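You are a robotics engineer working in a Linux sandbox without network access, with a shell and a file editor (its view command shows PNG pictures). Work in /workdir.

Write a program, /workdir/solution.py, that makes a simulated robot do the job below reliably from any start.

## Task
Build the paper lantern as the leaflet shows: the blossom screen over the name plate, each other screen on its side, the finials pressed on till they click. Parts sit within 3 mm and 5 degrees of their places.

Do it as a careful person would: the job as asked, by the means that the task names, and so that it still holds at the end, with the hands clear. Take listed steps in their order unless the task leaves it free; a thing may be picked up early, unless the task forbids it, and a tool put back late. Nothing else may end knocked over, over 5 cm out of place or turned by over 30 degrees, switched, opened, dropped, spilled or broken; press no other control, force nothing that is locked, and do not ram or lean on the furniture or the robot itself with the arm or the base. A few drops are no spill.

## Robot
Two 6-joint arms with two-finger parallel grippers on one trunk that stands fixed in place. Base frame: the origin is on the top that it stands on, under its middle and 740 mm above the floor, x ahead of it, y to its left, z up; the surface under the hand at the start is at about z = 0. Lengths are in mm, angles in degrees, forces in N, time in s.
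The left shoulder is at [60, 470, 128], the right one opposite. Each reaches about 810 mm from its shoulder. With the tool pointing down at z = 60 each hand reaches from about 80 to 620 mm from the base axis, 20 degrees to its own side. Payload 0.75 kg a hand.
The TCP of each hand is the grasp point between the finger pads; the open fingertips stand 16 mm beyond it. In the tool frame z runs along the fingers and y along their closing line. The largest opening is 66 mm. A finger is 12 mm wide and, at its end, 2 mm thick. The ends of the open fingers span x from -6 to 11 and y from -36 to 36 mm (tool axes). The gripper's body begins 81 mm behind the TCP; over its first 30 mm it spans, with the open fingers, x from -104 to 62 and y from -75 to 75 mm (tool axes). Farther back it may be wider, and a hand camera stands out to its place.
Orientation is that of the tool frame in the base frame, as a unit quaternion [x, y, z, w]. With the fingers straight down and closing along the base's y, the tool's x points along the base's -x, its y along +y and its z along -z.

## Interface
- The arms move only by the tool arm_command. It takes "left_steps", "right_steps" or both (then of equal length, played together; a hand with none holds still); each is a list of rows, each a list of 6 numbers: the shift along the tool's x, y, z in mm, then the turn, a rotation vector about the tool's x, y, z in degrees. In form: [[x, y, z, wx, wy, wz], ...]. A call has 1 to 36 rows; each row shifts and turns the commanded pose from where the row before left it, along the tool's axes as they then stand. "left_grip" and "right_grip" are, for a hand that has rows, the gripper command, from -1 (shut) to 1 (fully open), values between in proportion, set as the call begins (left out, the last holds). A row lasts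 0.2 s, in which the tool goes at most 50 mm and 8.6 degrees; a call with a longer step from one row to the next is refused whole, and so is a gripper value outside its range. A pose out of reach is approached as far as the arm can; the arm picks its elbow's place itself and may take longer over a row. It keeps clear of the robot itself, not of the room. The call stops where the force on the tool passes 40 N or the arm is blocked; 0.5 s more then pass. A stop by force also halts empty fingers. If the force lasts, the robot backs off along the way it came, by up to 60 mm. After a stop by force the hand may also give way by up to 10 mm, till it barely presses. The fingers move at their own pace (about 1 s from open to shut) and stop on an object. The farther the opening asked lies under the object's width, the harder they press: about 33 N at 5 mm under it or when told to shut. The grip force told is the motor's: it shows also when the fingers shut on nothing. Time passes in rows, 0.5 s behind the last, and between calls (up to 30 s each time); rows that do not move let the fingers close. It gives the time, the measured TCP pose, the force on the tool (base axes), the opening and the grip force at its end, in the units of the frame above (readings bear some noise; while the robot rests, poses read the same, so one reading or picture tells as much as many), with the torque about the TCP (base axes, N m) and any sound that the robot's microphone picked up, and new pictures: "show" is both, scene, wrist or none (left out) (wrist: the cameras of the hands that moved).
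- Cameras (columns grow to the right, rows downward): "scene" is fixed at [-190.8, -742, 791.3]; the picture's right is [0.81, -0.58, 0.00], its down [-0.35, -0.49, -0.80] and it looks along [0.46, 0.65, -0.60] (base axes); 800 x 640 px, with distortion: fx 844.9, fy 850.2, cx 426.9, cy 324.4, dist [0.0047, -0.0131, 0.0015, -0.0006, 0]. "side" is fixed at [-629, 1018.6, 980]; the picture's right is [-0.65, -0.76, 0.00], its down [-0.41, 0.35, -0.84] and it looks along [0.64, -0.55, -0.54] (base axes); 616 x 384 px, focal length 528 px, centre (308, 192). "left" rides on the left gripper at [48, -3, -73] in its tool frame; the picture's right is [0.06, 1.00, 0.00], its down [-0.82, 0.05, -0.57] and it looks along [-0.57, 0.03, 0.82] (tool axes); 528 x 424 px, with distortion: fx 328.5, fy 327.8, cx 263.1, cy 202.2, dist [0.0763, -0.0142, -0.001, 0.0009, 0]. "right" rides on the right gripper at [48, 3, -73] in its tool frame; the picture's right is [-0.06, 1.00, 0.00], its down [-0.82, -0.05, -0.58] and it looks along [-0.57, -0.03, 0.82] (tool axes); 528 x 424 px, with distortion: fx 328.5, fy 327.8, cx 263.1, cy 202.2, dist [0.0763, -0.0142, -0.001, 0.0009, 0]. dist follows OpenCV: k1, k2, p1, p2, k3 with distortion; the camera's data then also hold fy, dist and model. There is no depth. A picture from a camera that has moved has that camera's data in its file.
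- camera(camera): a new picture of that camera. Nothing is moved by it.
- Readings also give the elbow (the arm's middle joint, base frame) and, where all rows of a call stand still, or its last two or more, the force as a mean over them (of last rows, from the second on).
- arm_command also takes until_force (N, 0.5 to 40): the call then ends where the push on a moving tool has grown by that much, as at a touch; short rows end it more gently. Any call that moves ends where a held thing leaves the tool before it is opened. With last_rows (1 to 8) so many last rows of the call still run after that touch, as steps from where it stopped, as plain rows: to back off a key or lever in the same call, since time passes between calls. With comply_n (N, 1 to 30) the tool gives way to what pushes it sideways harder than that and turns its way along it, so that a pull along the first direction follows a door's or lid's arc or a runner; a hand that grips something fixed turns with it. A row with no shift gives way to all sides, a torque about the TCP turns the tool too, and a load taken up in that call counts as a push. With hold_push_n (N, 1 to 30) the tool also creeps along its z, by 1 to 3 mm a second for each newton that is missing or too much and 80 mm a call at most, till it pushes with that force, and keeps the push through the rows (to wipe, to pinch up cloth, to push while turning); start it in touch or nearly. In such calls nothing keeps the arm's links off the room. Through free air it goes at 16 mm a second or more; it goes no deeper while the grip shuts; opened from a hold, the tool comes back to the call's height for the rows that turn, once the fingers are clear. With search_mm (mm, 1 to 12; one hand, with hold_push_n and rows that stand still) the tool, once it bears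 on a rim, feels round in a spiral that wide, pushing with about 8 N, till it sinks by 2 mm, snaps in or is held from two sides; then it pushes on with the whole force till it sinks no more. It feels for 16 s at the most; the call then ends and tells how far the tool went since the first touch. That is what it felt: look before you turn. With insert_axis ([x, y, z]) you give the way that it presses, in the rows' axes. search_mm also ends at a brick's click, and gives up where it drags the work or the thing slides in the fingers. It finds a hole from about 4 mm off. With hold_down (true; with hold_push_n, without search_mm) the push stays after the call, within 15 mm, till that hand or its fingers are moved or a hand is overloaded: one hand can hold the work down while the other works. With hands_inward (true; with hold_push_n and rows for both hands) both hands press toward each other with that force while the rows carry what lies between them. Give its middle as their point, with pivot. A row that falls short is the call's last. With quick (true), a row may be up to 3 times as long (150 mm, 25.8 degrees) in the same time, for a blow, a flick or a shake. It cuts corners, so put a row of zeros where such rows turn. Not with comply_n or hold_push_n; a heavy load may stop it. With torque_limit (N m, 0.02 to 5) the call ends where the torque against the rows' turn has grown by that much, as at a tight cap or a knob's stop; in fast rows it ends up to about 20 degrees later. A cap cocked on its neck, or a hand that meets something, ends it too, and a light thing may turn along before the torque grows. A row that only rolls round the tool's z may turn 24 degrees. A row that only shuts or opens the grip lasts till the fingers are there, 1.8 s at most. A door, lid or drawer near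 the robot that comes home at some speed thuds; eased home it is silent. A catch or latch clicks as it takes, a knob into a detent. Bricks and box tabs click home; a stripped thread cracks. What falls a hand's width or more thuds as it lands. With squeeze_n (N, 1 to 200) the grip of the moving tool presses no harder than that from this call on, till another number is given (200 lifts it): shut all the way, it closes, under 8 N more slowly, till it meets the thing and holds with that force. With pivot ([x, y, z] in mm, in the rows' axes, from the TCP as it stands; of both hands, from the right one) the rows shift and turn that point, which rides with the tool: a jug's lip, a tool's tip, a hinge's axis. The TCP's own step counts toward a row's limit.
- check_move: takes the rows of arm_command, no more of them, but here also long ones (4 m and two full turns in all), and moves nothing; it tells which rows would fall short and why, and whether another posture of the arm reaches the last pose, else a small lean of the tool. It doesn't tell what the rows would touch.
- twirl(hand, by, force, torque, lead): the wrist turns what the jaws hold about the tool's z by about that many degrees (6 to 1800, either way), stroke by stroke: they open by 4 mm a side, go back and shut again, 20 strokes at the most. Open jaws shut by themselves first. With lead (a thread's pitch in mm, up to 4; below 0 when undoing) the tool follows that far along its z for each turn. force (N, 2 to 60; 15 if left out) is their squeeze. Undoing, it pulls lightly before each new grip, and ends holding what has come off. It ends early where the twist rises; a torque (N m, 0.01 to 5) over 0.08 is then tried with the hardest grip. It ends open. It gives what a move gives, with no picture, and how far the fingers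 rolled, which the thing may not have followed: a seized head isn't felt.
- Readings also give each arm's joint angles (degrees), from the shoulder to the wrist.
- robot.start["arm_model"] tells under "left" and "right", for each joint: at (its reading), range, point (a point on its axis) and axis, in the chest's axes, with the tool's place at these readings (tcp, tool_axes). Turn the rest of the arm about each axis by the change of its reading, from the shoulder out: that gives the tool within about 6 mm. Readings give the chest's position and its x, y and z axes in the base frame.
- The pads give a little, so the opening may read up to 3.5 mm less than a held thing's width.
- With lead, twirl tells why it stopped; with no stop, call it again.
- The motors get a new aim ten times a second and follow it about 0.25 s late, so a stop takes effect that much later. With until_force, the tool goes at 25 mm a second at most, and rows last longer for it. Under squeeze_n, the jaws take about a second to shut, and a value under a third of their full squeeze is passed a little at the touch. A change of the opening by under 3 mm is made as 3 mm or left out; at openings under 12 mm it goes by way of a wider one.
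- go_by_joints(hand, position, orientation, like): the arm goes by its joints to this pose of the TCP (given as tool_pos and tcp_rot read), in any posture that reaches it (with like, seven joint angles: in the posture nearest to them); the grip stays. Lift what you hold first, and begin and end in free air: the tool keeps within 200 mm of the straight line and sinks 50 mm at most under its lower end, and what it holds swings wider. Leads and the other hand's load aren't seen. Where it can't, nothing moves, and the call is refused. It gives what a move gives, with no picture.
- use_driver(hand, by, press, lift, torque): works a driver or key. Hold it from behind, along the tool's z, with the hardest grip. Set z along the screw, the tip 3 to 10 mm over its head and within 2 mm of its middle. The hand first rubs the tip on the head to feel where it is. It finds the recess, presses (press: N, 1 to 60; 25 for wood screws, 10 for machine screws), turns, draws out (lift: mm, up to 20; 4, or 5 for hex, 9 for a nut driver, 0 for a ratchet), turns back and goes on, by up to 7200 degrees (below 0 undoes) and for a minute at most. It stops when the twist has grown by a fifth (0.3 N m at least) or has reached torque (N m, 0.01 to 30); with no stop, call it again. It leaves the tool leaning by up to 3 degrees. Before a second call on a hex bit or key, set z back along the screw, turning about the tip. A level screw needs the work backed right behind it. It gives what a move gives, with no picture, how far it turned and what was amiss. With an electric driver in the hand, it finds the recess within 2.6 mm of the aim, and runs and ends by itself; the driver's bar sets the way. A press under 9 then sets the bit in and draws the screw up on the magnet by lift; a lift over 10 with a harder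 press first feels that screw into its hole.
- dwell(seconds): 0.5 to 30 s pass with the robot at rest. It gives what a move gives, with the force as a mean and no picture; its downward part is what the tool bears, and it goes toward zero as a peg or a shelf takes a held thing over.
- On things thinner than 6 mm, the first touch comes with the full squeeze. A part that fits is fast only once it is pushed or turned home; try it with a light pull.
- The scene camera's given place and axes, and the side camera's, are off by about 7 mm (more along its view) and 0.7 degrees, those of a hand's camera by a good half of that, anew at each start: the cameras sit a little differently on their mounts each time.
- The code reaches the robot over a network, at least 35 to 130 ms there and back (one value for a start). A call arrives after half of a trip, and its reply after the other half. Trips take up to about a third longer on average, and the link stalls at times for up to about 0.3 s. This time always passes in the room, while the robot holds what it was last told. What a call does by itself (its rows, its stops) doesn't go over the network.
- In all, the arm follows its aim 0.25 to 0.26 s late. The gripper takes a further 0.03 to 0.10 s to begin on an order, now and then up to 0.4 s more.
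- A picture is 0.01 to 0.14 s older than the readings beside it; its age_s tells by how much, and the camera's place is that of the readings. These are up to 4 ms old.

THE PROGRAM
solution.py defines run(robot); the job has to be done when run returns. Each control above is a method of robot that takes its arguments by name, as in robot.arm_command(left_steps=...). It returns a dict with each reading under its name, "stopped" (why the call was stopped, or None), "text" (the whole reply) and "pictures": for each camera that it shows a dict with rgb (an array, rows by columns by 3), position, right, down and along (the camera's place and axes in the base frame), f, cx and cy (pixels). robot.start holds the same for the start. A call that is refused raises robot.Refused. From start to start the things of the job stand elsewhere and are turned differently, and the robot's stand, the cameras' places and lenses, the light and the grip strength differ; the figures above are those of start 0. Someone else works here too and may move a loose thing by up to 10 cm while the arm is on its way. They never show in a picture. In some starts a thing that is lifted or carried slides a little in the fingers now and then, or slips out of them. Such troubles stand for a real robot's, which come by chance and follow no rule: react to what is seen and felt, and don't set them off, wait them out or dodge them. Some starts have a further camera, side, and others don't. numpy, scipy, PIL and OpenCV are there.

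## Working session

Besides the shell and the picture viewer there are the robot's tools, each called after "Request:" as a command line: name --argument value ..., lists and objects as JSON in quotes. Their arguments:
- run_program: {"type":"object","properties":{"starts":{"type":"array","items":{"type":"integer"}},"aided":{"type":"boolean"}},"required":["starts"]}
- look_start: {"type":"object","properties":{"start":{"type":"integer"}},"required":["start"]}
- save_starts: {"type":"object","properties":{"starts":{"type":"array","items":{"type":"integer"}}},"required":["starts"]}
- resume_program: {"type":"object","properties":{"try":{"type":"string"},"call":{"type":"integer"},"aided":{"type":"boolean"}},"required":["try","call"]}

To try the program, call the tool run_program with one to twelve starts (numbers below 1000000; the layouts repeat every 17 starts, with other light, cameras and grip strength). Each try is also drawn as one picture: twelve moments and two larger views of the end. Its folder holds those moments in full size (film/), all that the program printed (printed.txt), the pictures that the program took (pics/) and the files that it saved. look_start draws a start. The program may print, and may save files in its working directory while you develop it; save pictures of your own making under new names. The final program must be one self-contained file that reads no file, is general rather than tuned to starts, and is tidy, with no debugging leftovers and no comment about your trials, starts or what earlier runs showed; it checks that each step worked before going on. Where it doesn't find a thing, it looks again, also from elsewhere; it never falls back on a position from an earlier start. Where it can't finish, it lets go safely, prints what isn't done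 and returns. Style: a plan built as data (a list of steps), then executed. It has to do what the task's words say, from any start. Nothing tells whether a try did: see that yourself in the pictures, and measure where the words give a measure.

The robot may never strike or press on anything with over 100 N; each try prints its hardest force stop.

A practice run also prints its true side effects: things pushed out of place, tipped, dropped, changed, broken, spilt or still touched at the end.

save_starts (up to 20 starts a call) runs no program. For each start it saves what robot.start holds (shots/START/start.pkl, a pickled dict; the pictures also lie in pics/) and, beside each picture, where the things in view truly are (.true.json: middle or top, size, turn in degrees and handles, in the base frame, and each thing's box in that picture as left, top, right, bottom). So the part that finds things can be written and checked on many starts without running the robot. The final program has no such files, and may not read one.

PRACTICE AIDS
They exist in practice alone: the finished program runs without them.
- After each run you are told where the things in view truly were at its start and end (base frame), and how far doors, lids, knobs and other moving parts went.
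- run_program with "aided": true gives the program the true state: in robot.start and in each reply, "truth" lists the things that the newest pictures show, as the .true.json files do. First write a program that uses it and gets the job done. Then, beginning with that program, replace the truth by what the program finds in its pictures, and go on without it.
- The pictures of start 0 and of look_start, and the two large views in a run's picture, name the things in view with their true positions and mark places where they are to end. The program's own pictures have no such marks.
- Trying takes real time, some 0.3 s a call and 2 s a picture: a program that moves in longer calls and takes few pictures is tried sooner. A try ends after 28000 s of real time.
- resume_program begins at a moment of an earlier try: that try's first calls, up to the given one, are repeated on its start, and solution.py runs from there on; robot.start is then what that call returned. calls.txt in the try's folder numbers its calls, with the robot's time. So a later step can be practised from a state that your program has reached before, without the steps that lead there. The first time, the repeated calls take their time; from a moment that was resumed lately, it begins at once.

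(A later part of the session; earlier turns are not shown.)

```bash
cd /workdir && wc -l src/*.py tmp/*.py && cat src/a_geom.py src/b_parts.py
```

```text
   165 src/a_geom.py
    69 src/b_parts.py
   299 src/c_vision.py
   230 src/d_arm.py
   256 src/f_work.py
  1096 tmp/_sol.py
    48 tmp/aid.py
    30 tmp/cal1.py
    13 tmp/cal2.py
    53 tmp/cal3.py
    45 tmp/dev.py
    28 tmp/dims.py
    43 tmp/e1.py
    52 tmp/e2.py
    19 tmp/e3.py
    15 tmp/e4.py
    30 tmp/e5.py
    14 tmp/e6.py
    32 tmp/exlib.py
     8 tmp/fake.py
    15 tmp/fr.py
    42 tmp/joint.py
    19 tmp/k.py
    30 tmp/kin.py
    14 tmp/lay.py
     9 tmp/leaf.py
    21 tmp/leaf2.py
    13 tmp/mo.py
     6 tmp/mont.py
    50 tmp/off.py
    18 tmp/rec.py
     8 tmp/show.py
    23 tmp/stiff.py
     8 tmp/stiff2.py
  2821 total
import itertools
from collections import namedtuple

import cv2
import numpy as np
from scipy.spatial import ConvexHull
from scipy.spatial.transform import Rotation

# ---------------------------------------------------------------- poses (4 x 4, mm)

X, Y, Z = np.eye(3)
FINGERS_DOWN = np.diag([-1.0, 1.0, -1.0])


def pose(place=(0, 0, 0), axes=None):
    T = np.eye(4)
    T[:3, 3] = place
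    if axes is not None:
        T[:3, :3] = axes
    return T


def shift(x=0.0, y=0.0, z=0.0):
    return pose((x, y, z))


def turn(axis, degrees):
    return pose(axes=cv2.Rodrigues(np.radians(degrees) * np.asarray(axis, float))[0])


def square_up(place, x, y, z):
    """A pose from axes that are only nearly at right angles."""
    return pose(place, Rotation.from_matrix(np.transpose([x, y, z])).as_matrix())


def inverse(T):
    return pose(-T[:3, :3].T @ T[:3, 3], T[:3, :3].T)


def apply(T, points):
    return np.asarray(points, float) @ T[:3, :3].T + T[:3, 3]


def step_pose(step):
    """The pose made by a shift (mm) and a rotation vector (degrees)."""
    return pose(step[:3], cv2.Rodrigues(np.radians(np.asarray(step[3:], float)))[0])


def step_between(A, B):
    """The step, in A's axes, that leads from A to B."""
    D = inverse(A) @ B
    return np.r_[D[:3, 3], np.degrees(Rotation.from_matrix(D[:3, :3]).as_rotvec())]


def heading(T):
    return np.degrees(np.arctan2(T[1, 0], T[0, 0]))


def lean(T):
    return np.degrees(np.arccos(np.clip(T[2, 2], -1, 1)))


def wrap(degrees, period=360):
    return (degrees + period / 2) % period - period / 2


def length(v):
    return float(np.linalg.norm(v))


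def unit(v):
    return np.asarray(v, float) / length(v)


# ---------------------------------------------------------------- shapes

COLOURS = {
    "table": (120, 130, 136), "walnut": (125, 76, 50), "pine": (195, 165, 110), "gold": (190, 140, 40),
    "white": (220, 215, 200), "black": (40, 40, 38), "plate": (210, 172, 70), "pink": (215, 100, 145),
    "green": (55, 140, 60), "red": (185, 45, 30), "blue": (50, 95, 180),
}
MATERIALS = list(COLOURS)


def tone(rgb):
    """Log brightness and two log colour ratios: their steps do not depend on light or colour cast."""
    r, g, b = np.moveaxis(np.log(np.asarray(rgb, np.float32) + 6), -1, 0)
    return np.stack([(r + g + b) / 3, r - g, b - g], -1)


TONES = tone(list(COLOURS.values()))


class Solid:
    """A convex piece of one material."""

    def __init__(self, points, material, traced=True):
        self.hull = ConvexHull(np.asarray(points, float))
        self.corners = self.hull.points[self.hull.vertices]
        self.planes = np.unique(np.round(self.hull.equations, 5) + 0.0, axis=0)
        self.material = MATERIALS.index(material)
        self.traced = traced

    def distance(self, points):
        """How far points lie outside, at the least; below zero inside."""
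        return (points @ self.planes[:, :3].T + self.planes[:, 3]).max(1)

    def edge_samples(self, spacing):
        """Rows of point, tangent, the two faces' normals, length stood for and a rank for thinning."""
        hull = self.hull
        for face, others in enumerate(hull.neighbors):
            for k, other in enumerate(others):
                n1, n2 = hull.equations[face, :3], hull.equations[other, :3]
                if other < face or n1 @ n2 > 0.9999:
                    continue
                a, b = hull.points[np.delete(hull.simplices[face], k)]
                size = length(b - a)
                count = int(size / spacing + 0.77) or 1
                for i in range(count):
                    rank = (0.618034 * (i + face)) % 1
                    yield np.r_[a + (b - a) * (i + 0.5) / count, (b - a) / size, n1, n2, size / count, rank]


class Shape:
    """A union of solids, with points along the edges that a camera can see."""

    def __init__(self, solids):
        self.solids = solids
        kept = []
        for solid in (s for s in solids if s.traced):
            rows = np.array(list(solid.edge_samples(1.5)))
            points, across = rows[:, :3], 0.1 * (rows[:, 6:9] - rows[:, 9:12])
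            for other in solids:
                if other is not solid and other.material == solid.material:
                    rows[np.minimum(other.distance(points + across), other.distance(points - across)) < 0, 12] = 0
            kept.append(rows[rows[:, 12] > 0])
        self.edges = np.vstack(kept) if kept else np.zeros((0, 14))
        self.corners = np.vstack([s.corners for s in solids])


def box(xs, ys, zs, material, traced=True):
    return Solid(list(itertools.product(xs, ys, zs)), material, traced)


def about(middle, size):
    return middle - size / 2, middle + size / 2


def slab(xs, ys, zs, holes, material):
    """A box with upright rectangular holes (x range, y range), as a list of boxes."""
    cuts = sorted({*xs, *(x for hole in holes for x in hole[0])})
    boxes = []
    for x0, x1 in zip(cuts, cuts[1:]):
        gaps = sorted(y for hx, hy in holes if hx[0] < (x0 + x1) / 2 < hx[1] for y in hy)
        stops = [ys[0], *gaps, ys[1]]
        boxes += [box((x0, x1), (y0, y1), zs, material) for y0, y1 in zip(stops[::2], stops[1::2]) if y1 > y0]
    return boxes


def turned(profile, material, traced=True, sides=20):
    """A convex solid of revolution about z from (radius, height) pairs."""
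    angles = np.arange(sides) * 2 * np.pi / sides
    return Solid([(r * np.cos(a), r * np.sin(a), z) for r, z in profile for a in angles], material, traced)




# ---------------------------------------------------------------- the kit; each part's origin is under its middle

CORNERS = [(62, 62), (-62, 62), (-62, -62), (62, -62)]
BASE_TOP, TENON, POST_BODY, POST_TOP = 33.3, 15.0, 126.0, 149.0
SCREEN_WIDTH, SCREEN_HEIGHT, SCREEN_FRAME = 113.0, 107.6, 11.8
CROWN_TOP, CROWN_BAR, FINIAL_TOP = 12.0, 64.6, 32.0
RACK_HOLES = [(30, 27.5), (-30, 27.5), (-30, -27.5), (30, -27.5)]
RACK_SLOTS = (-75, -25, 25, 75)


def ball(radius, height, latitudes):
    return [(radius * np.cos(a), height + radius * np.sin(a)) for a in np.radians(latitudes)]


def square_holes(middles, size):
    return [(about(x, size), about(y, size)) for x, y in middles]


def screen_shape(colour):
    outer, thick, top = SCREEN_WIDTH / 2, about(0, 6), SCREEN_HEIGHT
    inner, under = outer - SCREEN_FRAME, top - SCREEN_FRAME
    return Shape([
        box((-outer, outer), thick, (under, top), colour),
        box((-outer, -inner), thick, (0, under), "pine"),
        box((inner, outer), thick, (0, under), "pine"),
        box((-inner, inner), thick, (0, SCREEN_FRAME), "pine"),
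        box((-inner, inner), about(0, 1), (SCREEN_FRAME, under), "white", traced=False),
    ])


def finger_shape(side):
    """A finger's wedge, from the inner face of its pad; only the crisp edges near its tip are traced."""
    tip = itertools.product((-2.6, 7.4), (0, 1.7 * side), [16])
    root = itertools.product((-22.7, 18.7), (5.7 * side, 26.7 * side), [-40])
    shape = Shape([Solid([*tip, *root], "black")])
    normals = shape.edges[:, 6:12].reshape(-1, 2, 3)
    rounded = ((normals @ X).max(1) > 0.8) & ((normals @ Y * -side).max(1) > 0.8)
    shape.edges = shape.edges[(shape.edges[:, 2] > -25) & ~rounded]
    return shape


GROOVE = (5, 10), about(0, 6.8)
SCREENS = ("blue", "red", "pink", "green")
SHAPES = {
    "base": Shape([
        *slab((-88, 88), (-88, 88), (0, BASE_TOP), square_holes(CORNERS, 12.5), "walnut"),
        box((-30, 30), (-85.4, -73.2), (BASE_TOP - 1, BASE_TOP + 0.3), "plate"),
        turned([(23.8, BASE_TOP), (23.8, BASE_TOP + 10.9)], "gold"),
        turned([(10, BASE_TOP), (10, BASE_TOP + 30), (18, BASE_TOP + 45)], "white", traced=False),
        turned(ball(19, 89, range(-40, 90, 25)), "white", traced=False),
    ]),
    "post": Shape([
        *slab((-10, 10), (-10, 10), (TENON, POST_BODY), [GROOVE, GROOVE[::-1]], "walnut"),
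        Solid([*itertools.product((-4, 4), (-4, 4), [0]), *itertools.product((-6, 6), (-6, 6), (3, TENON))], "pine"),
        turned([(4, POST_BODY), (4, POST_TOP - 3), (2, POST_TOP)], "pine"),
    ]),
    "post rack": Shape([box((-52, 52), (-55, 55), (0, 21.5), "pine")]),
    "screen rack": Shape(slab((-90, 90), (-68, 68), (0, 25),
                              [(about(x, 8.3), about(0, 116.3)) for x in RACK_SLOTS], "pine")),
    "crown": Shape(slab((-79, 79), (-79, 79), (0, CROWN_TOP),
                        square_holes(CORNERS, 9.8) + square_holes([(0, 0)], 100.4), "walnut")),
    "finial": Shape([
        turned([(11, 0), (11, 9), (9, 11)], "gold"),
        turned(ball(11.4, 15.7, (-40, -18, 5, 28, 50)) + [(0.5, FINIAL_TOP)], "gold"),
    ]),
    **{colour: screen_shape(colour) for colour in SCREENS},
}
```

```bash
cd /workdir && cat src/c_vision.py
```

```text
# ---------------------------------------------------------------- what is known of the room

class Node:
    """A frame that hangs on another one (or on the table), perhaps with a shape."""

    def __init__(self, name, index, shape):
        self.name, self.shape = name, shape
        self.span = slice(6 * index, 6 * index + 6)
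        self.parent, self.local = None, np.eye(4)

    @property
    def pose(self):
        return self.local if self.parent is None else self.parent.pose @ self.local

    @property
    def place(self):
        return self.pose[:3, 3]

    def line(self):
        return [self] + (self.parent.line() if self.parent else [])


class World:
    """A tree of frames with the joint uncertainty of their local poses (mm and degrees)."""

    def __init__(self):
        self.nodes, self.doubt = [], np.zeros((0, 0))

    def add(self, name, parent, local, spread, shape=None):
        node = Node(name, len(self.nodes), shape)
        self.nodes.append(node)
        self.doubt = np.pad(self.doubt, (0, 6))
        self.hang(node, parent, local, spread)
        return node

    def hang(self, node, parent, local, spread):
        node.parent, node.local = parent, local
        self.doubt[node.span, :] = self.doubt[:, node.span] = 0
        self.loosen(node, spread)

    def loosen(self, node, spread, frame=np.eye(4)):
        """Add to a node's uncertainty; spread is given in a frame that rides on the node."""
        R = frame[:3, :3]
        root = np.block([[R, np.radians(np.cross(frame[:3, 3], R.T).T)], [0 * R, R]]) * spread
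        self.doubt[node.span, node.span] += root @ root.T

    def fade(self, node, rest, keep, spread):
        """Let a node's pose decay towards rest, and its uncertainty towards spread."""
        node.local = rest @ step_pose(keep * step_between(rest, node.local))
        self.doubt[node.span, :] *= keep
        self.doubt[:, node.span] *= keep
        self.loosen(node, np.sqrt(1 - keep ** 2) * np.asarray(spread))

    def sensitivity(self, node, seen_from, points, directions):
        """How points of node move along directions, as seen from another node, with every local pose."""
        J = np.zeros((len(points), len(self.doubt)))
        for sign, chain in ((1, node.line()), (-1, seen_from.line() if seen_from else [])):
            for link in chain:
                T = link.pose
                moment = np.radians(np.cross(points - T[:3, 3], directions))
                J[:, link.span] += sign * np.hstack([directions @ T[:3, :3], moment @ T[:3, :3]])
        return J

    def spread(self, node, seen_from, point=(0, 0, 0)):
        """The uncertainty, along the room's axes, of a point of node as seen from another node."""
        J = self.sensitivity(node, seen_from, np.tile(apply(node.pose, point), (3, 1)), np.eye(3))
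        return np.sqrt(np.maximum(np.diag(J @ self.doubt @ J.T), 0))

    def save(self):
        return [(n.parent, n.local) for n in self.nodes], self.doubt.copy()

    def restore(self, saved):
        for node, (parent, local) in zip(self.nodes, saved[0]):
            node.parent, node.local = parent, local
        self.doubt = saved[1].copy()


# ---------------------------------------------------------------- pictures

class View:
    """A picture and the node of the camera that took it."""

    def __init__(self, picture, camera):
        self.camera = camera
        self.rgb = cv2.GaussianBlur(np.asarray(picture["rgb"], np.float32), (0, 0), 0.6)
        self.focal = np.array([picture["f"], picture.get("fy", picture["f"])], float)
        self.centre = np.array([picture["cx"], picture["cy"]], float)
        self.dist = np.asarray(picture.get("dist", np.zeros(5)), float)
        self.size = np.array(self.rgb.shape[1::-1])

    def pixels(self, flat):
        """Pixels of points given as x / z, y / z in the camera's axes."""
        k1, k2, p1, p2, k3 = self.dist
        x, y = np.moveaxis(np.clip(flat, -1.4, 1.4), -1, 0)
        r2 = x * x + y * y
        gain = 1 + r2 * (k1 + r2 * (k2 + r2 * k3))
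        bent = [x * gain + 2 * p1 * x * y + p2 * (r2 + 2 * x * x), y * gain + p1 * (r2 + 2 * y * y) + 2 * p2 * x * y]
        return np.stack(bent, -1) * self.focal + self.centre

    def flatten(self, points):
        seen = apply(inverse(self.camera.pose), points)
        return seen[..., :2] / np.maximum(seen[..., 2:], 1e-3), seen[..., 2]

    def inside(self, pixels, margin=3):
        return ((pixels > margin) & (pixels < self.size - 1 - margin)).all(-1)

    def shaded(self, pixels):
        """Whether the robot's own black parts fill the picture at these pixels."""
        u, v = np.round(pixels).astype(int).T
        tones = tone(self.rgb[v, u])
        return (tones[:, 0] < 4.45) & (np.abs(tones[:, 1:]).max(1) < 0.2)

    def read(self, pixels):
        u, v = np.moveaxis(pixels.astype(np.float32), -1, 0)
        return cv2.remap(self.rgb, u, v, cv2.INTER_CUBIC, borderMode=cv2.BORDER_REPLICATE)


Hits = namedtuple("Hits", "depth normal material owner")


def cast(world, camera, flat):
    """What the camera's rays meet first; owner is the node's number, or -1 for the table."""
    C = camera.pose
    rays = np.c_[flat, np.ones(len(flat))]
    depth = C[2, 3] / np.maximum(-rays @ C[2, :3], 1e-3)
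    hits = Hits(depth, np.tile(Z, (len(flat), 1)), np.zeros(len(flat), int), np.full(len(flat), -1))
    for number, node in enumerate(world.nodes):
        if node.shape is None:
            continue
        T = node.pose
        to_camera = inverse(C) @ T
        eye = inverse(to_camera)[:3, 3]
        for solid in node.shape.solids:
            corners = apply(to_camera, solid.corners)
            if corners[:, 2].max() < 1:
                continue
            which = np.arange(len(flat))
            if corners[:, 2].min() > 1:
                outline = corners[:, :2] / corners[:, 2:]
                low, high = outline.min(0), outline.max(0)
                which = which[(flat[:, 0] > low[0]) & (flat[:, 0] < high[0])
                              & (flat[:, 1] > low[1]) & (flat[:, 1] < high[1])]
            if not len(which):
                continue
            normals = solid.planes[:, :3]
            rate = rays[which] @ (to_camera[:3, :3] @ normals.T) + 1e-12
            reach = -(normals @ eye + solid.planes[:, 3]) / rate
            entries = np.where(rate < 0, reach, -np.inf)
            entry = entries.max(1)
            met = (entry < np.where(rate > 0, reach, np.inf).min(1)) & (entry > 0) & (entry < depth[which])
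            which = which[met]
            depth[which] = entry[met]
            hits.normal[which] = normals[entries[met].argmax(1)] @ T[:3, :3].T
            hits.material[which], hits.owner[which] = solid.material, number
    return hits


Edges = namedtuple("Edges", "owner point pixel normal step J")
EDGE_SPACING = 4.0      # pixels between the points at which an edge is looked for
EDGE_NOISE = 1.4        # pixels; wider than one point's scatter, as neighbours share their errors


def expected_edges(world, view):
    """Points of the edges that the view should show, with the colour step across each."""
    C = view.camera.pose
    focal = view.focal.mean()
    found = []
    for number, node in enumerate(world.nodes):
        if node.shape is None:
            continue
        T, rows = node.pose, node.shape.edges
        sight = apply(inverse(T), C[:3, 3]) - rows[:, :3]
        front1, front2 = (sight * rows[:, 6:9]).sum(1) > 0, (sight * rows[:, 9:12]).sum(1) > 0
        sharp = (rows[:, 6:9] * rows[:, 9:12]).sum(1) < 0.5
        rows = rows[(front1 != front2) | (front1 & sharp)]
        points = apply(T, rows[:, :3])
        flat, depth = view.flatten(points)
        along = view.flatten(points + 0.1 * rows[:, 3:6] @ T[:3, :3].T)[0] - flat
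        rate = np.linalg.norm(along, axis=1) + 1e-12
        keep = (depth > 10) & view.inside(view.pixels(flat), 5)
        keep &= rows[:, 13] < 10 * rate * focal * rows[:, 12] / EDGE_SPACING
        across = np.c_[-along[:, 1], along[:, 0]] / rate[:, None]
        found.append(np.c_[np.full(len(rows), number), points, flat, depth, across][keep])
    found = np.vstack(found)
    found = found[cast(world, view.camera, found[:, 4:6]).depth > found[:, 6] - 0.4]
    probes = found[:, 4:6] + np.array([-2.6, -0.25, 0.25, 2.6])[:, None, None] * found[:, 7:9] / focal
    hits = cast(world, view.camera, probes.reshape(-1, 2))
    normal, material = hits.normal.reshape(4, -1, 3), hits.material.reshape(4, -1)
    depth = hits.depth.reshape(4, -1)
    alike = (material[:-1] == material[1:]) & ((normal[:-1] * normal[1:]).sum(2) > [[0.3], [0.9], [0.3]])
    keep = alike[0] & alike[2] & (~alike[1] | (np.abs(depth[1] - depth[2]) > 8))
    look = TONES[material] + np.multiply.outer(0.45 * normal[..., 2], X)
    owner, points, flat, depth, across = np.split(found[keep], [1, 4, 6, 7], axis=1)
    owner = owner[:, 0].astype(int)
    pixel = view.pixels(flat)
    normal = (view.pixels(flat + 1e-4 * across) - pixel) / 1e-4
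    gain = np.linalg.norm(normal, axis=1, keepdims=True)
    pull = (np.c_[across, -(across * flat).sum(1)] * gain / depth) @ C[:3, :3].T
    J = np.zeros((len(owner), len(world.doubt)))
    for number in np.unique(owner):
        mine = owner == number
        J[mine] = world.sensitivity(world.nodes[number], view.camera, points[mine], pull[mine])
    return Edges(owner, points, pixel, normal / gain, (look[3] - look[0])[keep], J)


def find_edges(view, edges, reach, most=5):
    """For each expected point: the offsets (pixels) of the picture's edges across it, and how well they suit."""
    if not len(edges.owner):
        return np.zeros((0, most)), np.zeros((0, most))
    half = int(max(reach.max(), most)) + 3
    offsets = np.arange(-half, half + 0.1, 0.5)
    line = edges.pixel[:, None] + offsets[:, None] * edges.normal[:, None]
    side = 1.5 * edges.normal[:, None, ::-1] * [1, -1]
    strips = [view.read(line + k * side) for k in (-1, 0, 1)]
    strip = np.maximum(sum(strips) / 3, 0)
    slope = np.linalg.norm(strip[:, 6:-4] - strip[:, 4:-6], axis=2)
    sideways = np.linalg.norm(strips[2] - strips[0], axis=2)[:, 5:-5] / 3
    tones = tone(strip)
    seen = (tones[:, 10:] + tones[:, 9:-1] - tones[:, 1:-9] - tones[:, :-10]) / 2
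    miss = seen - edges.step[:, None]
    deeper = np.abs(seen[..., 0]) * (seen[..., 0] * edges.step[:, :1] > 0)
    light = 0.5 + 0.3 * np.abs(edges.step[:, :1]) + 0.6 * deeper
    colour = 0.12 + 0.35 * np.linalg.norm(edges.step[:, 1:], axis=1, keepdims=True) + 0.2 * deeper
    suits = np.exp(-0.5 * ((miss[..., 0] / light) ** 2 + (miss[..., 1:] ** 2).sum(2) / colour ** 2))
    grain = 1.2 + 2 * np.percentile(slope, 30)
    score = (0.06 + 0.94 * suits) * (1 - np.exp(-(slope / grain / 1.5) ** 2)) / (1 + (1.5 * sideways / (slope + 0.1)) ** 4)
    offsets = offsets[5:-5]
    left, right = np.roll(slope, 1, 1), np.roll(slope, -1, 1)
    peak = (slope > left) & (slope >= right) & (np.abs(offsets) < reach[:, None]) & view.inside(line[:, 5:-5])
    peak[:, [0, -1]] = False
    exact = offsets + 0.25 * (left - right) / np.minimum(left + right - 2 * slope, -1e-6)
    best = np.argsort(-score * peak, 1)[:, :most]
    return np.take_along_axis(exact * peak, best, 1), np.take_along_axis(score * peak, best, 1)


def settle(A, offsets, scores, state, doubt, rounds):
    """Pull the state to the edges while the tolerance contracts; gives state, uncertainty and merit."""
    for _ in range(rounds):
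        tolerance = (0.45 + ((A @ doubt) * A).sum(1))[:, None]
        miss = offsets - (A @ state)[:, None]
        share = scores * np.exp(-0.5 * miss ** 2 / tolerance)
        share /= share.sum(1, keepdims=True) + 0.1
        weight = share.sum(1) / (EDGE_NOISE ** 2 + 2 * tolerance[:, 0] - 0.9)
        aim = (share * offsets).sum(1) / (share.sum(1) + 1e-12)
        after = np.linalg.inv(np.eye(len(state)) + (A.T * weight) @ A)
        state = after @ (A.T @ (weight * aim))
        doubt = 0.5 * (doubt + after)
    miss = offsets - (A @ state)[:, None]
    merit = np.log(0.1 + (scores * np.exp(-0.5 * miss ** 2)).sum(1)).sum() / 4 - 0.5 * state @ state
    return state, after, merit


def fit(world, views, passes=3, starts=4):
    """Update the world from pictures."""
    values, vectors = np.linalg.eigh(world.doubt)
    root = vectors[:, values > 1e-7] * np.sqrt(values[values > 1e-7])
    before = [node.local for node in world.nodes]
    state, doubt = np.zeros(root.shape[1]), np.eye(root.shape[1])
    dice = np.random.default_rng(0)
    for turn_number in range(passes):
        parts = []
        for view in views:
            edges = expected_edges(world, view)
            A = edges.J @ root
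            reach = np.clip(3 + 3 * np.sqrt(((A @ doubt) * A).sum(1)), 4, 45)
            parts.append((A, *find_edges(view, edges, reach)))
        A, offsets, scores = (np.concatenate(column) for column in zip(*parts))
        offsets = offsets + (A @ state)[:, None]
        tries = [(state, doubt), (state, doubt / 16)]
        if turn_number == 0:
            tries += [(dice.normal(size=len(state)) * 0.8, doubt / 3) for _ in range(starts)]
        state, after, _ = max((settle(A, offsets, scores, *start, 14) for start in tries), key=lambda t: t[2])
        doubt = 0.98 * after + 0.02 * doubt
        change = root @ state
        for node, local in zip(world.nodes, before):
            node.local = local @ step_pose(change[node.span])
    world.doubt = root @ after @ root.T


Support = namedtuple("Support", "expected share")


def support(world, views):
    """For each node: how many of its edge points the views should show, and what share of them they do."""
    owners, met = [], []
    for view in views:
        edges = expected_edges(world, view)
        offsets, scores = find_edges(view, edges, np.full(len(edges.owner), 4.0))
        found = ((np.abs(offsets) < 1.2) & (scores > 0.15)).any(1)
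        counts = found | ~view.shaded(edges.pixel)
        owners.append(edges.owner[counts])
        met.append(found[counts])
    owners, met = np.concatenate(owners), np.concatenate(met)
    return {node: Support(int((owners == n).sum()), met[owners == n].sum() / max((owners == n).sum(), 1))
            for n, node in enumerate(world.nodes)}
```

```bash
cd /workdir && cat src/d_arm.py
```

```text
# ---------------------------------------------------------------- an arm

JOINT_ERROR = (1.0, 1.2, 1.2, 1.2, 1.5, 3.5)        # how far a joint may truly be from its reading
HAND_SLACK = (0.6, 0.6, 0.6, 0.15, 0.15, 0.15)
MOUNT_ERROR = (3.0, 3.0, 3.5, 0.45, 0.45, 0.45)
MOST_SWING, LEAST_BEND = 75.5, 30.0                 # the waist clears the body, the elbow stays bent
READY = np.array([45.0, 0, 90, 0, 90, 0])
FIXED = np.zeros(6)
OPEN, WRIST = 66.0, 200.0
HOUSING = np.array([*itertools.product(np.linspace(-104, 62, 9), np.linspace(-75, 75, 8), (-81, -111)),
                    *itertools.product((38, 58), (-12, 0, 12), [-66])])
MOST_ROWS = 36


class Trouble(Exception):
    """A step did not go as meant."""


def lens_pose(picture):
    return square_up(picture["position"], picture["right"], picture["down"], picture["along"])


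class Arm:
    """One arm, its true pose kept in the world's tree, and its ways of moving."""

    def __init__(self, robot, world, side):
        self.robot, self.world, self.side = robot, world, side
        start = robot.start
        model = start["arm_model"][side]
        self.used = [k for k, axis in enumerate(model["axis"]) if any(axis)]
        self.limits = np.array(model["range"], float)[self.used].T + [[3], [-3]]
        self.limits[1, 0], self.limits[0, 2] = MOST_SWING, LEAST_BEND
        chest = square_up(start["chest position"], *start["chest axes"])
        self.shoulder = apply(chest, model["point"][1])
        self.links, self.joints, before = [], [], np.eye(4)
        for k, error in zip(self.used, JOINT_ERROR):
            z = unit(model["axis"][k])
            x = unit(np.cross(z, np.eye(3)[np.abs(z).argmin()]))
            frame = chest @ square_up(model["point"][k], x, np.cross(z, x), z)
            self.links.append(inverse(before) @ frame @ turn(Z, -model["at"][k]))
            parent = self.joints[-1] if self.joints else None
            self.joints.append(world.add("joint", parent, self.links[-1], (0, 0, 0, 0, 0, error)))
            before = frame
        self.links.append(inverse(before) @ chest @ square_up(model["tcp"], *model["tool_axes"]))
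        self.hand = world.add("hand", self.joints[-1], self.links[-1], HAND_SLACK)
        self.fingers = [world.add("finger", self.hand, np.eye(4), FIXED, finger_shape(s)) for s in (1, -1)]
        self.angles = np.zeros(6)
        self.aim = np.array(model["at"])[self.used]
        self.mount = inverse(self.tool(self.aim, true=False)) @ lens_pose(start["pictures"][side])
        self.camera = world.add("camera", self.hand, self.mount, MOUNT_ERROR)
        self.note(start)
        self.aim = self.nearest(pose(self.hand.place, FINGERS_DOWN), true=False)
        self.bias, self.load = np.zeros(6), None

    # ---- kinematics

    def frames(self, angles, true=True):
        """The joints' frames and the tool's: where they truly are, or where they are read to be."""
        T, frames = np.eye(4), []
        for link, joint, angle, now in zip(self.links, self.joints, angles, self.angles):
            T = T @ (joint.local @ turn(Z, angle - now) if true else link @ turn(Z, angle))
            frames.append(T)
        return frames + [T @ (self.hand.local if true else self.links[-1])]

    def tool(self, angles, true=True):
        return self.frames(angles, true)[-1]

    def nearest(self, target, seed=None, true=True):
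        """The joint angles that bring the tool to target's place, turned from it as little as the limits ask."""
        angles = np.array(self.angles if seed is None else seed, float)
        low, high = self.limits if true else np.full((2, 6), np.inf) * [[-1], [1]]
        weight = np.array([1, 1, 1, 0.2, 0.2, 0.2])
        for _ in range(40):
            *joints, T = self.frames(angles, true)
            miss = step_between(T, target)
            axes, points = np.array([F[:3, 2] for F in joints]), np.array([F[:3, 3] for F in joints])
            J = np.hstack([np.radians(np.cross(axes, T[:3, 3] - points)) @ T[:3, :3], axes @ T[:3, :3]]).T
            free = np.ones(6, bool)
            for _ in range(3):
                change = np.linalg.lstsq(weight[:, None] * J * free, weight * miss, rcond=1e-5)[0]
                stuck = ((angles <= low) & (change < -1e-6)) | ((angles >= high) & (change > 1e-6))
                if not stuck[:5].any():
                    break
                free[:5] &= ~stuck[:5]
            roll = wrap(angles[5] + change[5])
            angles = np.clip(angles + change / max(1, np.abs(change[:5]).max() / 20), low, high)
            angles[5] = roll
            if length(change) < 0.01:
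                break
        return np.clip(angles, low, high)

    def strain(self, target):
        """By how many degrees the tool has to lean away from target to get to its place."""
        miss = step_between(self.tool(self.nearest(target, READY)), target)
        return length(miss[3:]) if length(miss[:3]) < 2 else np.inf

    def within_reach(self, target, seed=None):
        angles = self.nearest(target, seed)
        if length(self.tool(angles)[:3, 3] - target[:3, 3]) > 2:
            raise Trouble(f"the {self.side} arm cannot reach {np.round(target[:3, 3])}")
        return angles

    def outward(self, place):
        return unit((place - self.shoulder) * [1, 1, 0])

    # ---- readings

    def track(self, reading, seed):
        angles = self.nearest(reading, seed, true=False)
        change, self.angles = angles - self.angles, angles
        for joint, degrees in zip(self.joints, change):
            joint.local = joint.local @ turn(Z, degrees)
        self.world.fade(self.hand, self.links[-1], 0.98 * np.exp(-length(change) / 25), HAND_SLACK)

    def note(self, reply):
        def value(name):
            return reply[f"{self.side}_{name}"]

        reading = pose(value("tool_pos"), Rotation.from_quat(value("tcp_rot")).as_matrix())
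        self.track(reading, np.array(value("joint angles"))[self.used])
        self.gap, self.force, self.text = value("finger_gap"), np.array(value("ft_force")), reply["text"]
        for finger, side in zip(self.fingers, (1, -1)):
            finger.local = shift(y=side * self.gap / 2)

    def view(self):
        picture = self.robot.camera(camera=self.side)["pictures"][self.side]
        self.track(lens_pose(picture) @ inverse(self.mount), self.angles)
        return View(picture, self.camera)

    def body(self, gap):
        """Points that outline the hand, and what it holds, in the tool's axes."""
        finger = np.array([(x * (5 + 0.28 * back) + 2.4 - 0.08 * back, gap / 2 + y * (1.7 + 0.45 * back), 16 - back)
                           for x in (-1, 0, 1) for y in (0.2, 1) for back in range(0, 57, 8)])
        return np.vstack([finger, finger * [1, -1, 1], HOUSING])

    # ---- moves

    def droop(self, angles):
        """By how much each joint rests short of its aim: what weight does, and what friction adds either way."""
        T = self.tool(angles)
        reach = length((T[:3, 3] - WRIST * T[:3, 2] - self.shoulder)[:2])
        weight = np.array([0, 0.46 - 0.0029 * reach, 0.38, 0, -0.87, 0])
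        return weight, np.array([0.13, 0.0014 * reach, 0.3, 0.12, 0.18, 0.12])

    def forget_aim(self):
        self.aim, self.bias = self.angles + self.droop(self.angles)[0], np.zeros(6)

    def play(self, aims, gap=None, **options):
        """Send one row for each set of joint aims; raises Trouble if the arm is stopped or falls short."""
        if gap is not None:
            options[f"{self.side}_grip"] = float(np.clip(2 * gap / OPEN - 1, -1, 1))
        for first in range(0, len(aims), MOST_ROWS):
            chunk = aims[first:first + MOST_ROWS]
            poses = [self.tool(angles, true=False) for angles in (self.aim, *chunk)]
            options[f"{self.side}_steps"] = [step_between(A, B).tolist() for A, B in zip(poses, poses[1:])]
            reply = self.robot.arm_command(**options)
            self.note(reply)
            self.aim = chunk[-1]
            if reply["stopped"] or f"{self.side} hand out of reach" in self.text:
                self.forget_aim()
                raise Trouble(f"the {self.side} arm did not get through: {reply['stopped'] or 'out of reach'}")

    def rows_to(self, start, end, pace):
        """Joint aims from start to end, no more than pace mm a row."""
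        count = 1
        while True:
            aims = np.linspace(start, end, count + 1)
            poses = [self.tool(angles, true=False) for angles in aims]
            steps = np.array([step_between(A, B) for A, B in zip(poses, poses[1:])]).reshape(-1, 2, 3)
            excess = (np.linalg.norm(steps, axis=2) / [pace, 7.5]).max()
            if excess <= 1:
                return list(aims[1:])
            count = int(np.ceil(count * excess))

    def line(self, start, target, spacing=30):
        """Joint angles along the straight way from the pose at start to target."""
        T = self.tool(start)
        step = step_between(T, target)
        count = int(max(length(step[:3]) / spacing, length(step[3:]) / 7)) + 1
        way = [start]
        for k in range(1, count + 1):
            way.append(self.within_reach(T @ step_pose(step * k / count), way[-1]))
        return way[1:]

    def follow(self, way, pace, **options):
        aims = [self.aim]
        for angles in way:
            aims += self.rows_to(aims[-1], np.clip(angles, *(self.limits + [[-1.2], [1.2]])), pace)
        self.play(aims[1:] + aims[-1:], **options)

    def travel(self, target, height, gap=None):
        """Go up till the hand and its load are above height, then across, and down to target."""
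        points = self.body(self.gap)
        if self.load:
            points = np.vstack([points, apply(self.load.local, self.load.shape.corners)])

        def raised(T):
            return shift(z=max(0, height - apply(T, points)[:, 2].min())) @ T

        up = self.line(self.angles, raised(self.hand.pose))
        end = self.within_reach(target, READY)
        down = self.line(end, raised(self.tool(end)))[::-1]
        self.follow([angles + self.droop(angles)[0] for angles in (*up, *down, end)], 35, gap=gap)
        weight, friction = self.droop(self.angles)
        self.bias = np.zeros(6)
        if np.any(np.abs(self.aim - self.angles - weight) > friction + 1.5):
            self.forget_aim()

    def ease(self, target, pace=4, free=True, **options):
        """Go straight and slowly to target, leading each joint by its friction; in free air, learn its bias."""
        way = self.line(self.angles, target, 10)
        weight, friction = self.droop(way[-1])
        start = before = self.angles
        lead = np.clip(self.aim - start - weight - self.bias, -friction, friction)
        aims = []
        for angles in way:
            lead = np.clip(lead + (angles - before) / 0.1 * friction, -friction, friction)
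            aims.append(angles + weight + self.bias + lead)
            before = angles
        self.follow(aims, pace, **options)
        if free:
            lag = self.aim - self.angles - weight
            slid = (self.angles - start) * np.sign(lead) > 0.15
            seen = np.where(slid, lag - lead, np.clip(self.bias, lag - friction, lag + friction))
            self.bias = np.clip(self.bias + 0.6 * (seen - self.bias), -2, 2)

    def set_gap(self, gap, **options):
        self.play([self.aim] * 6, gap, **options)
```

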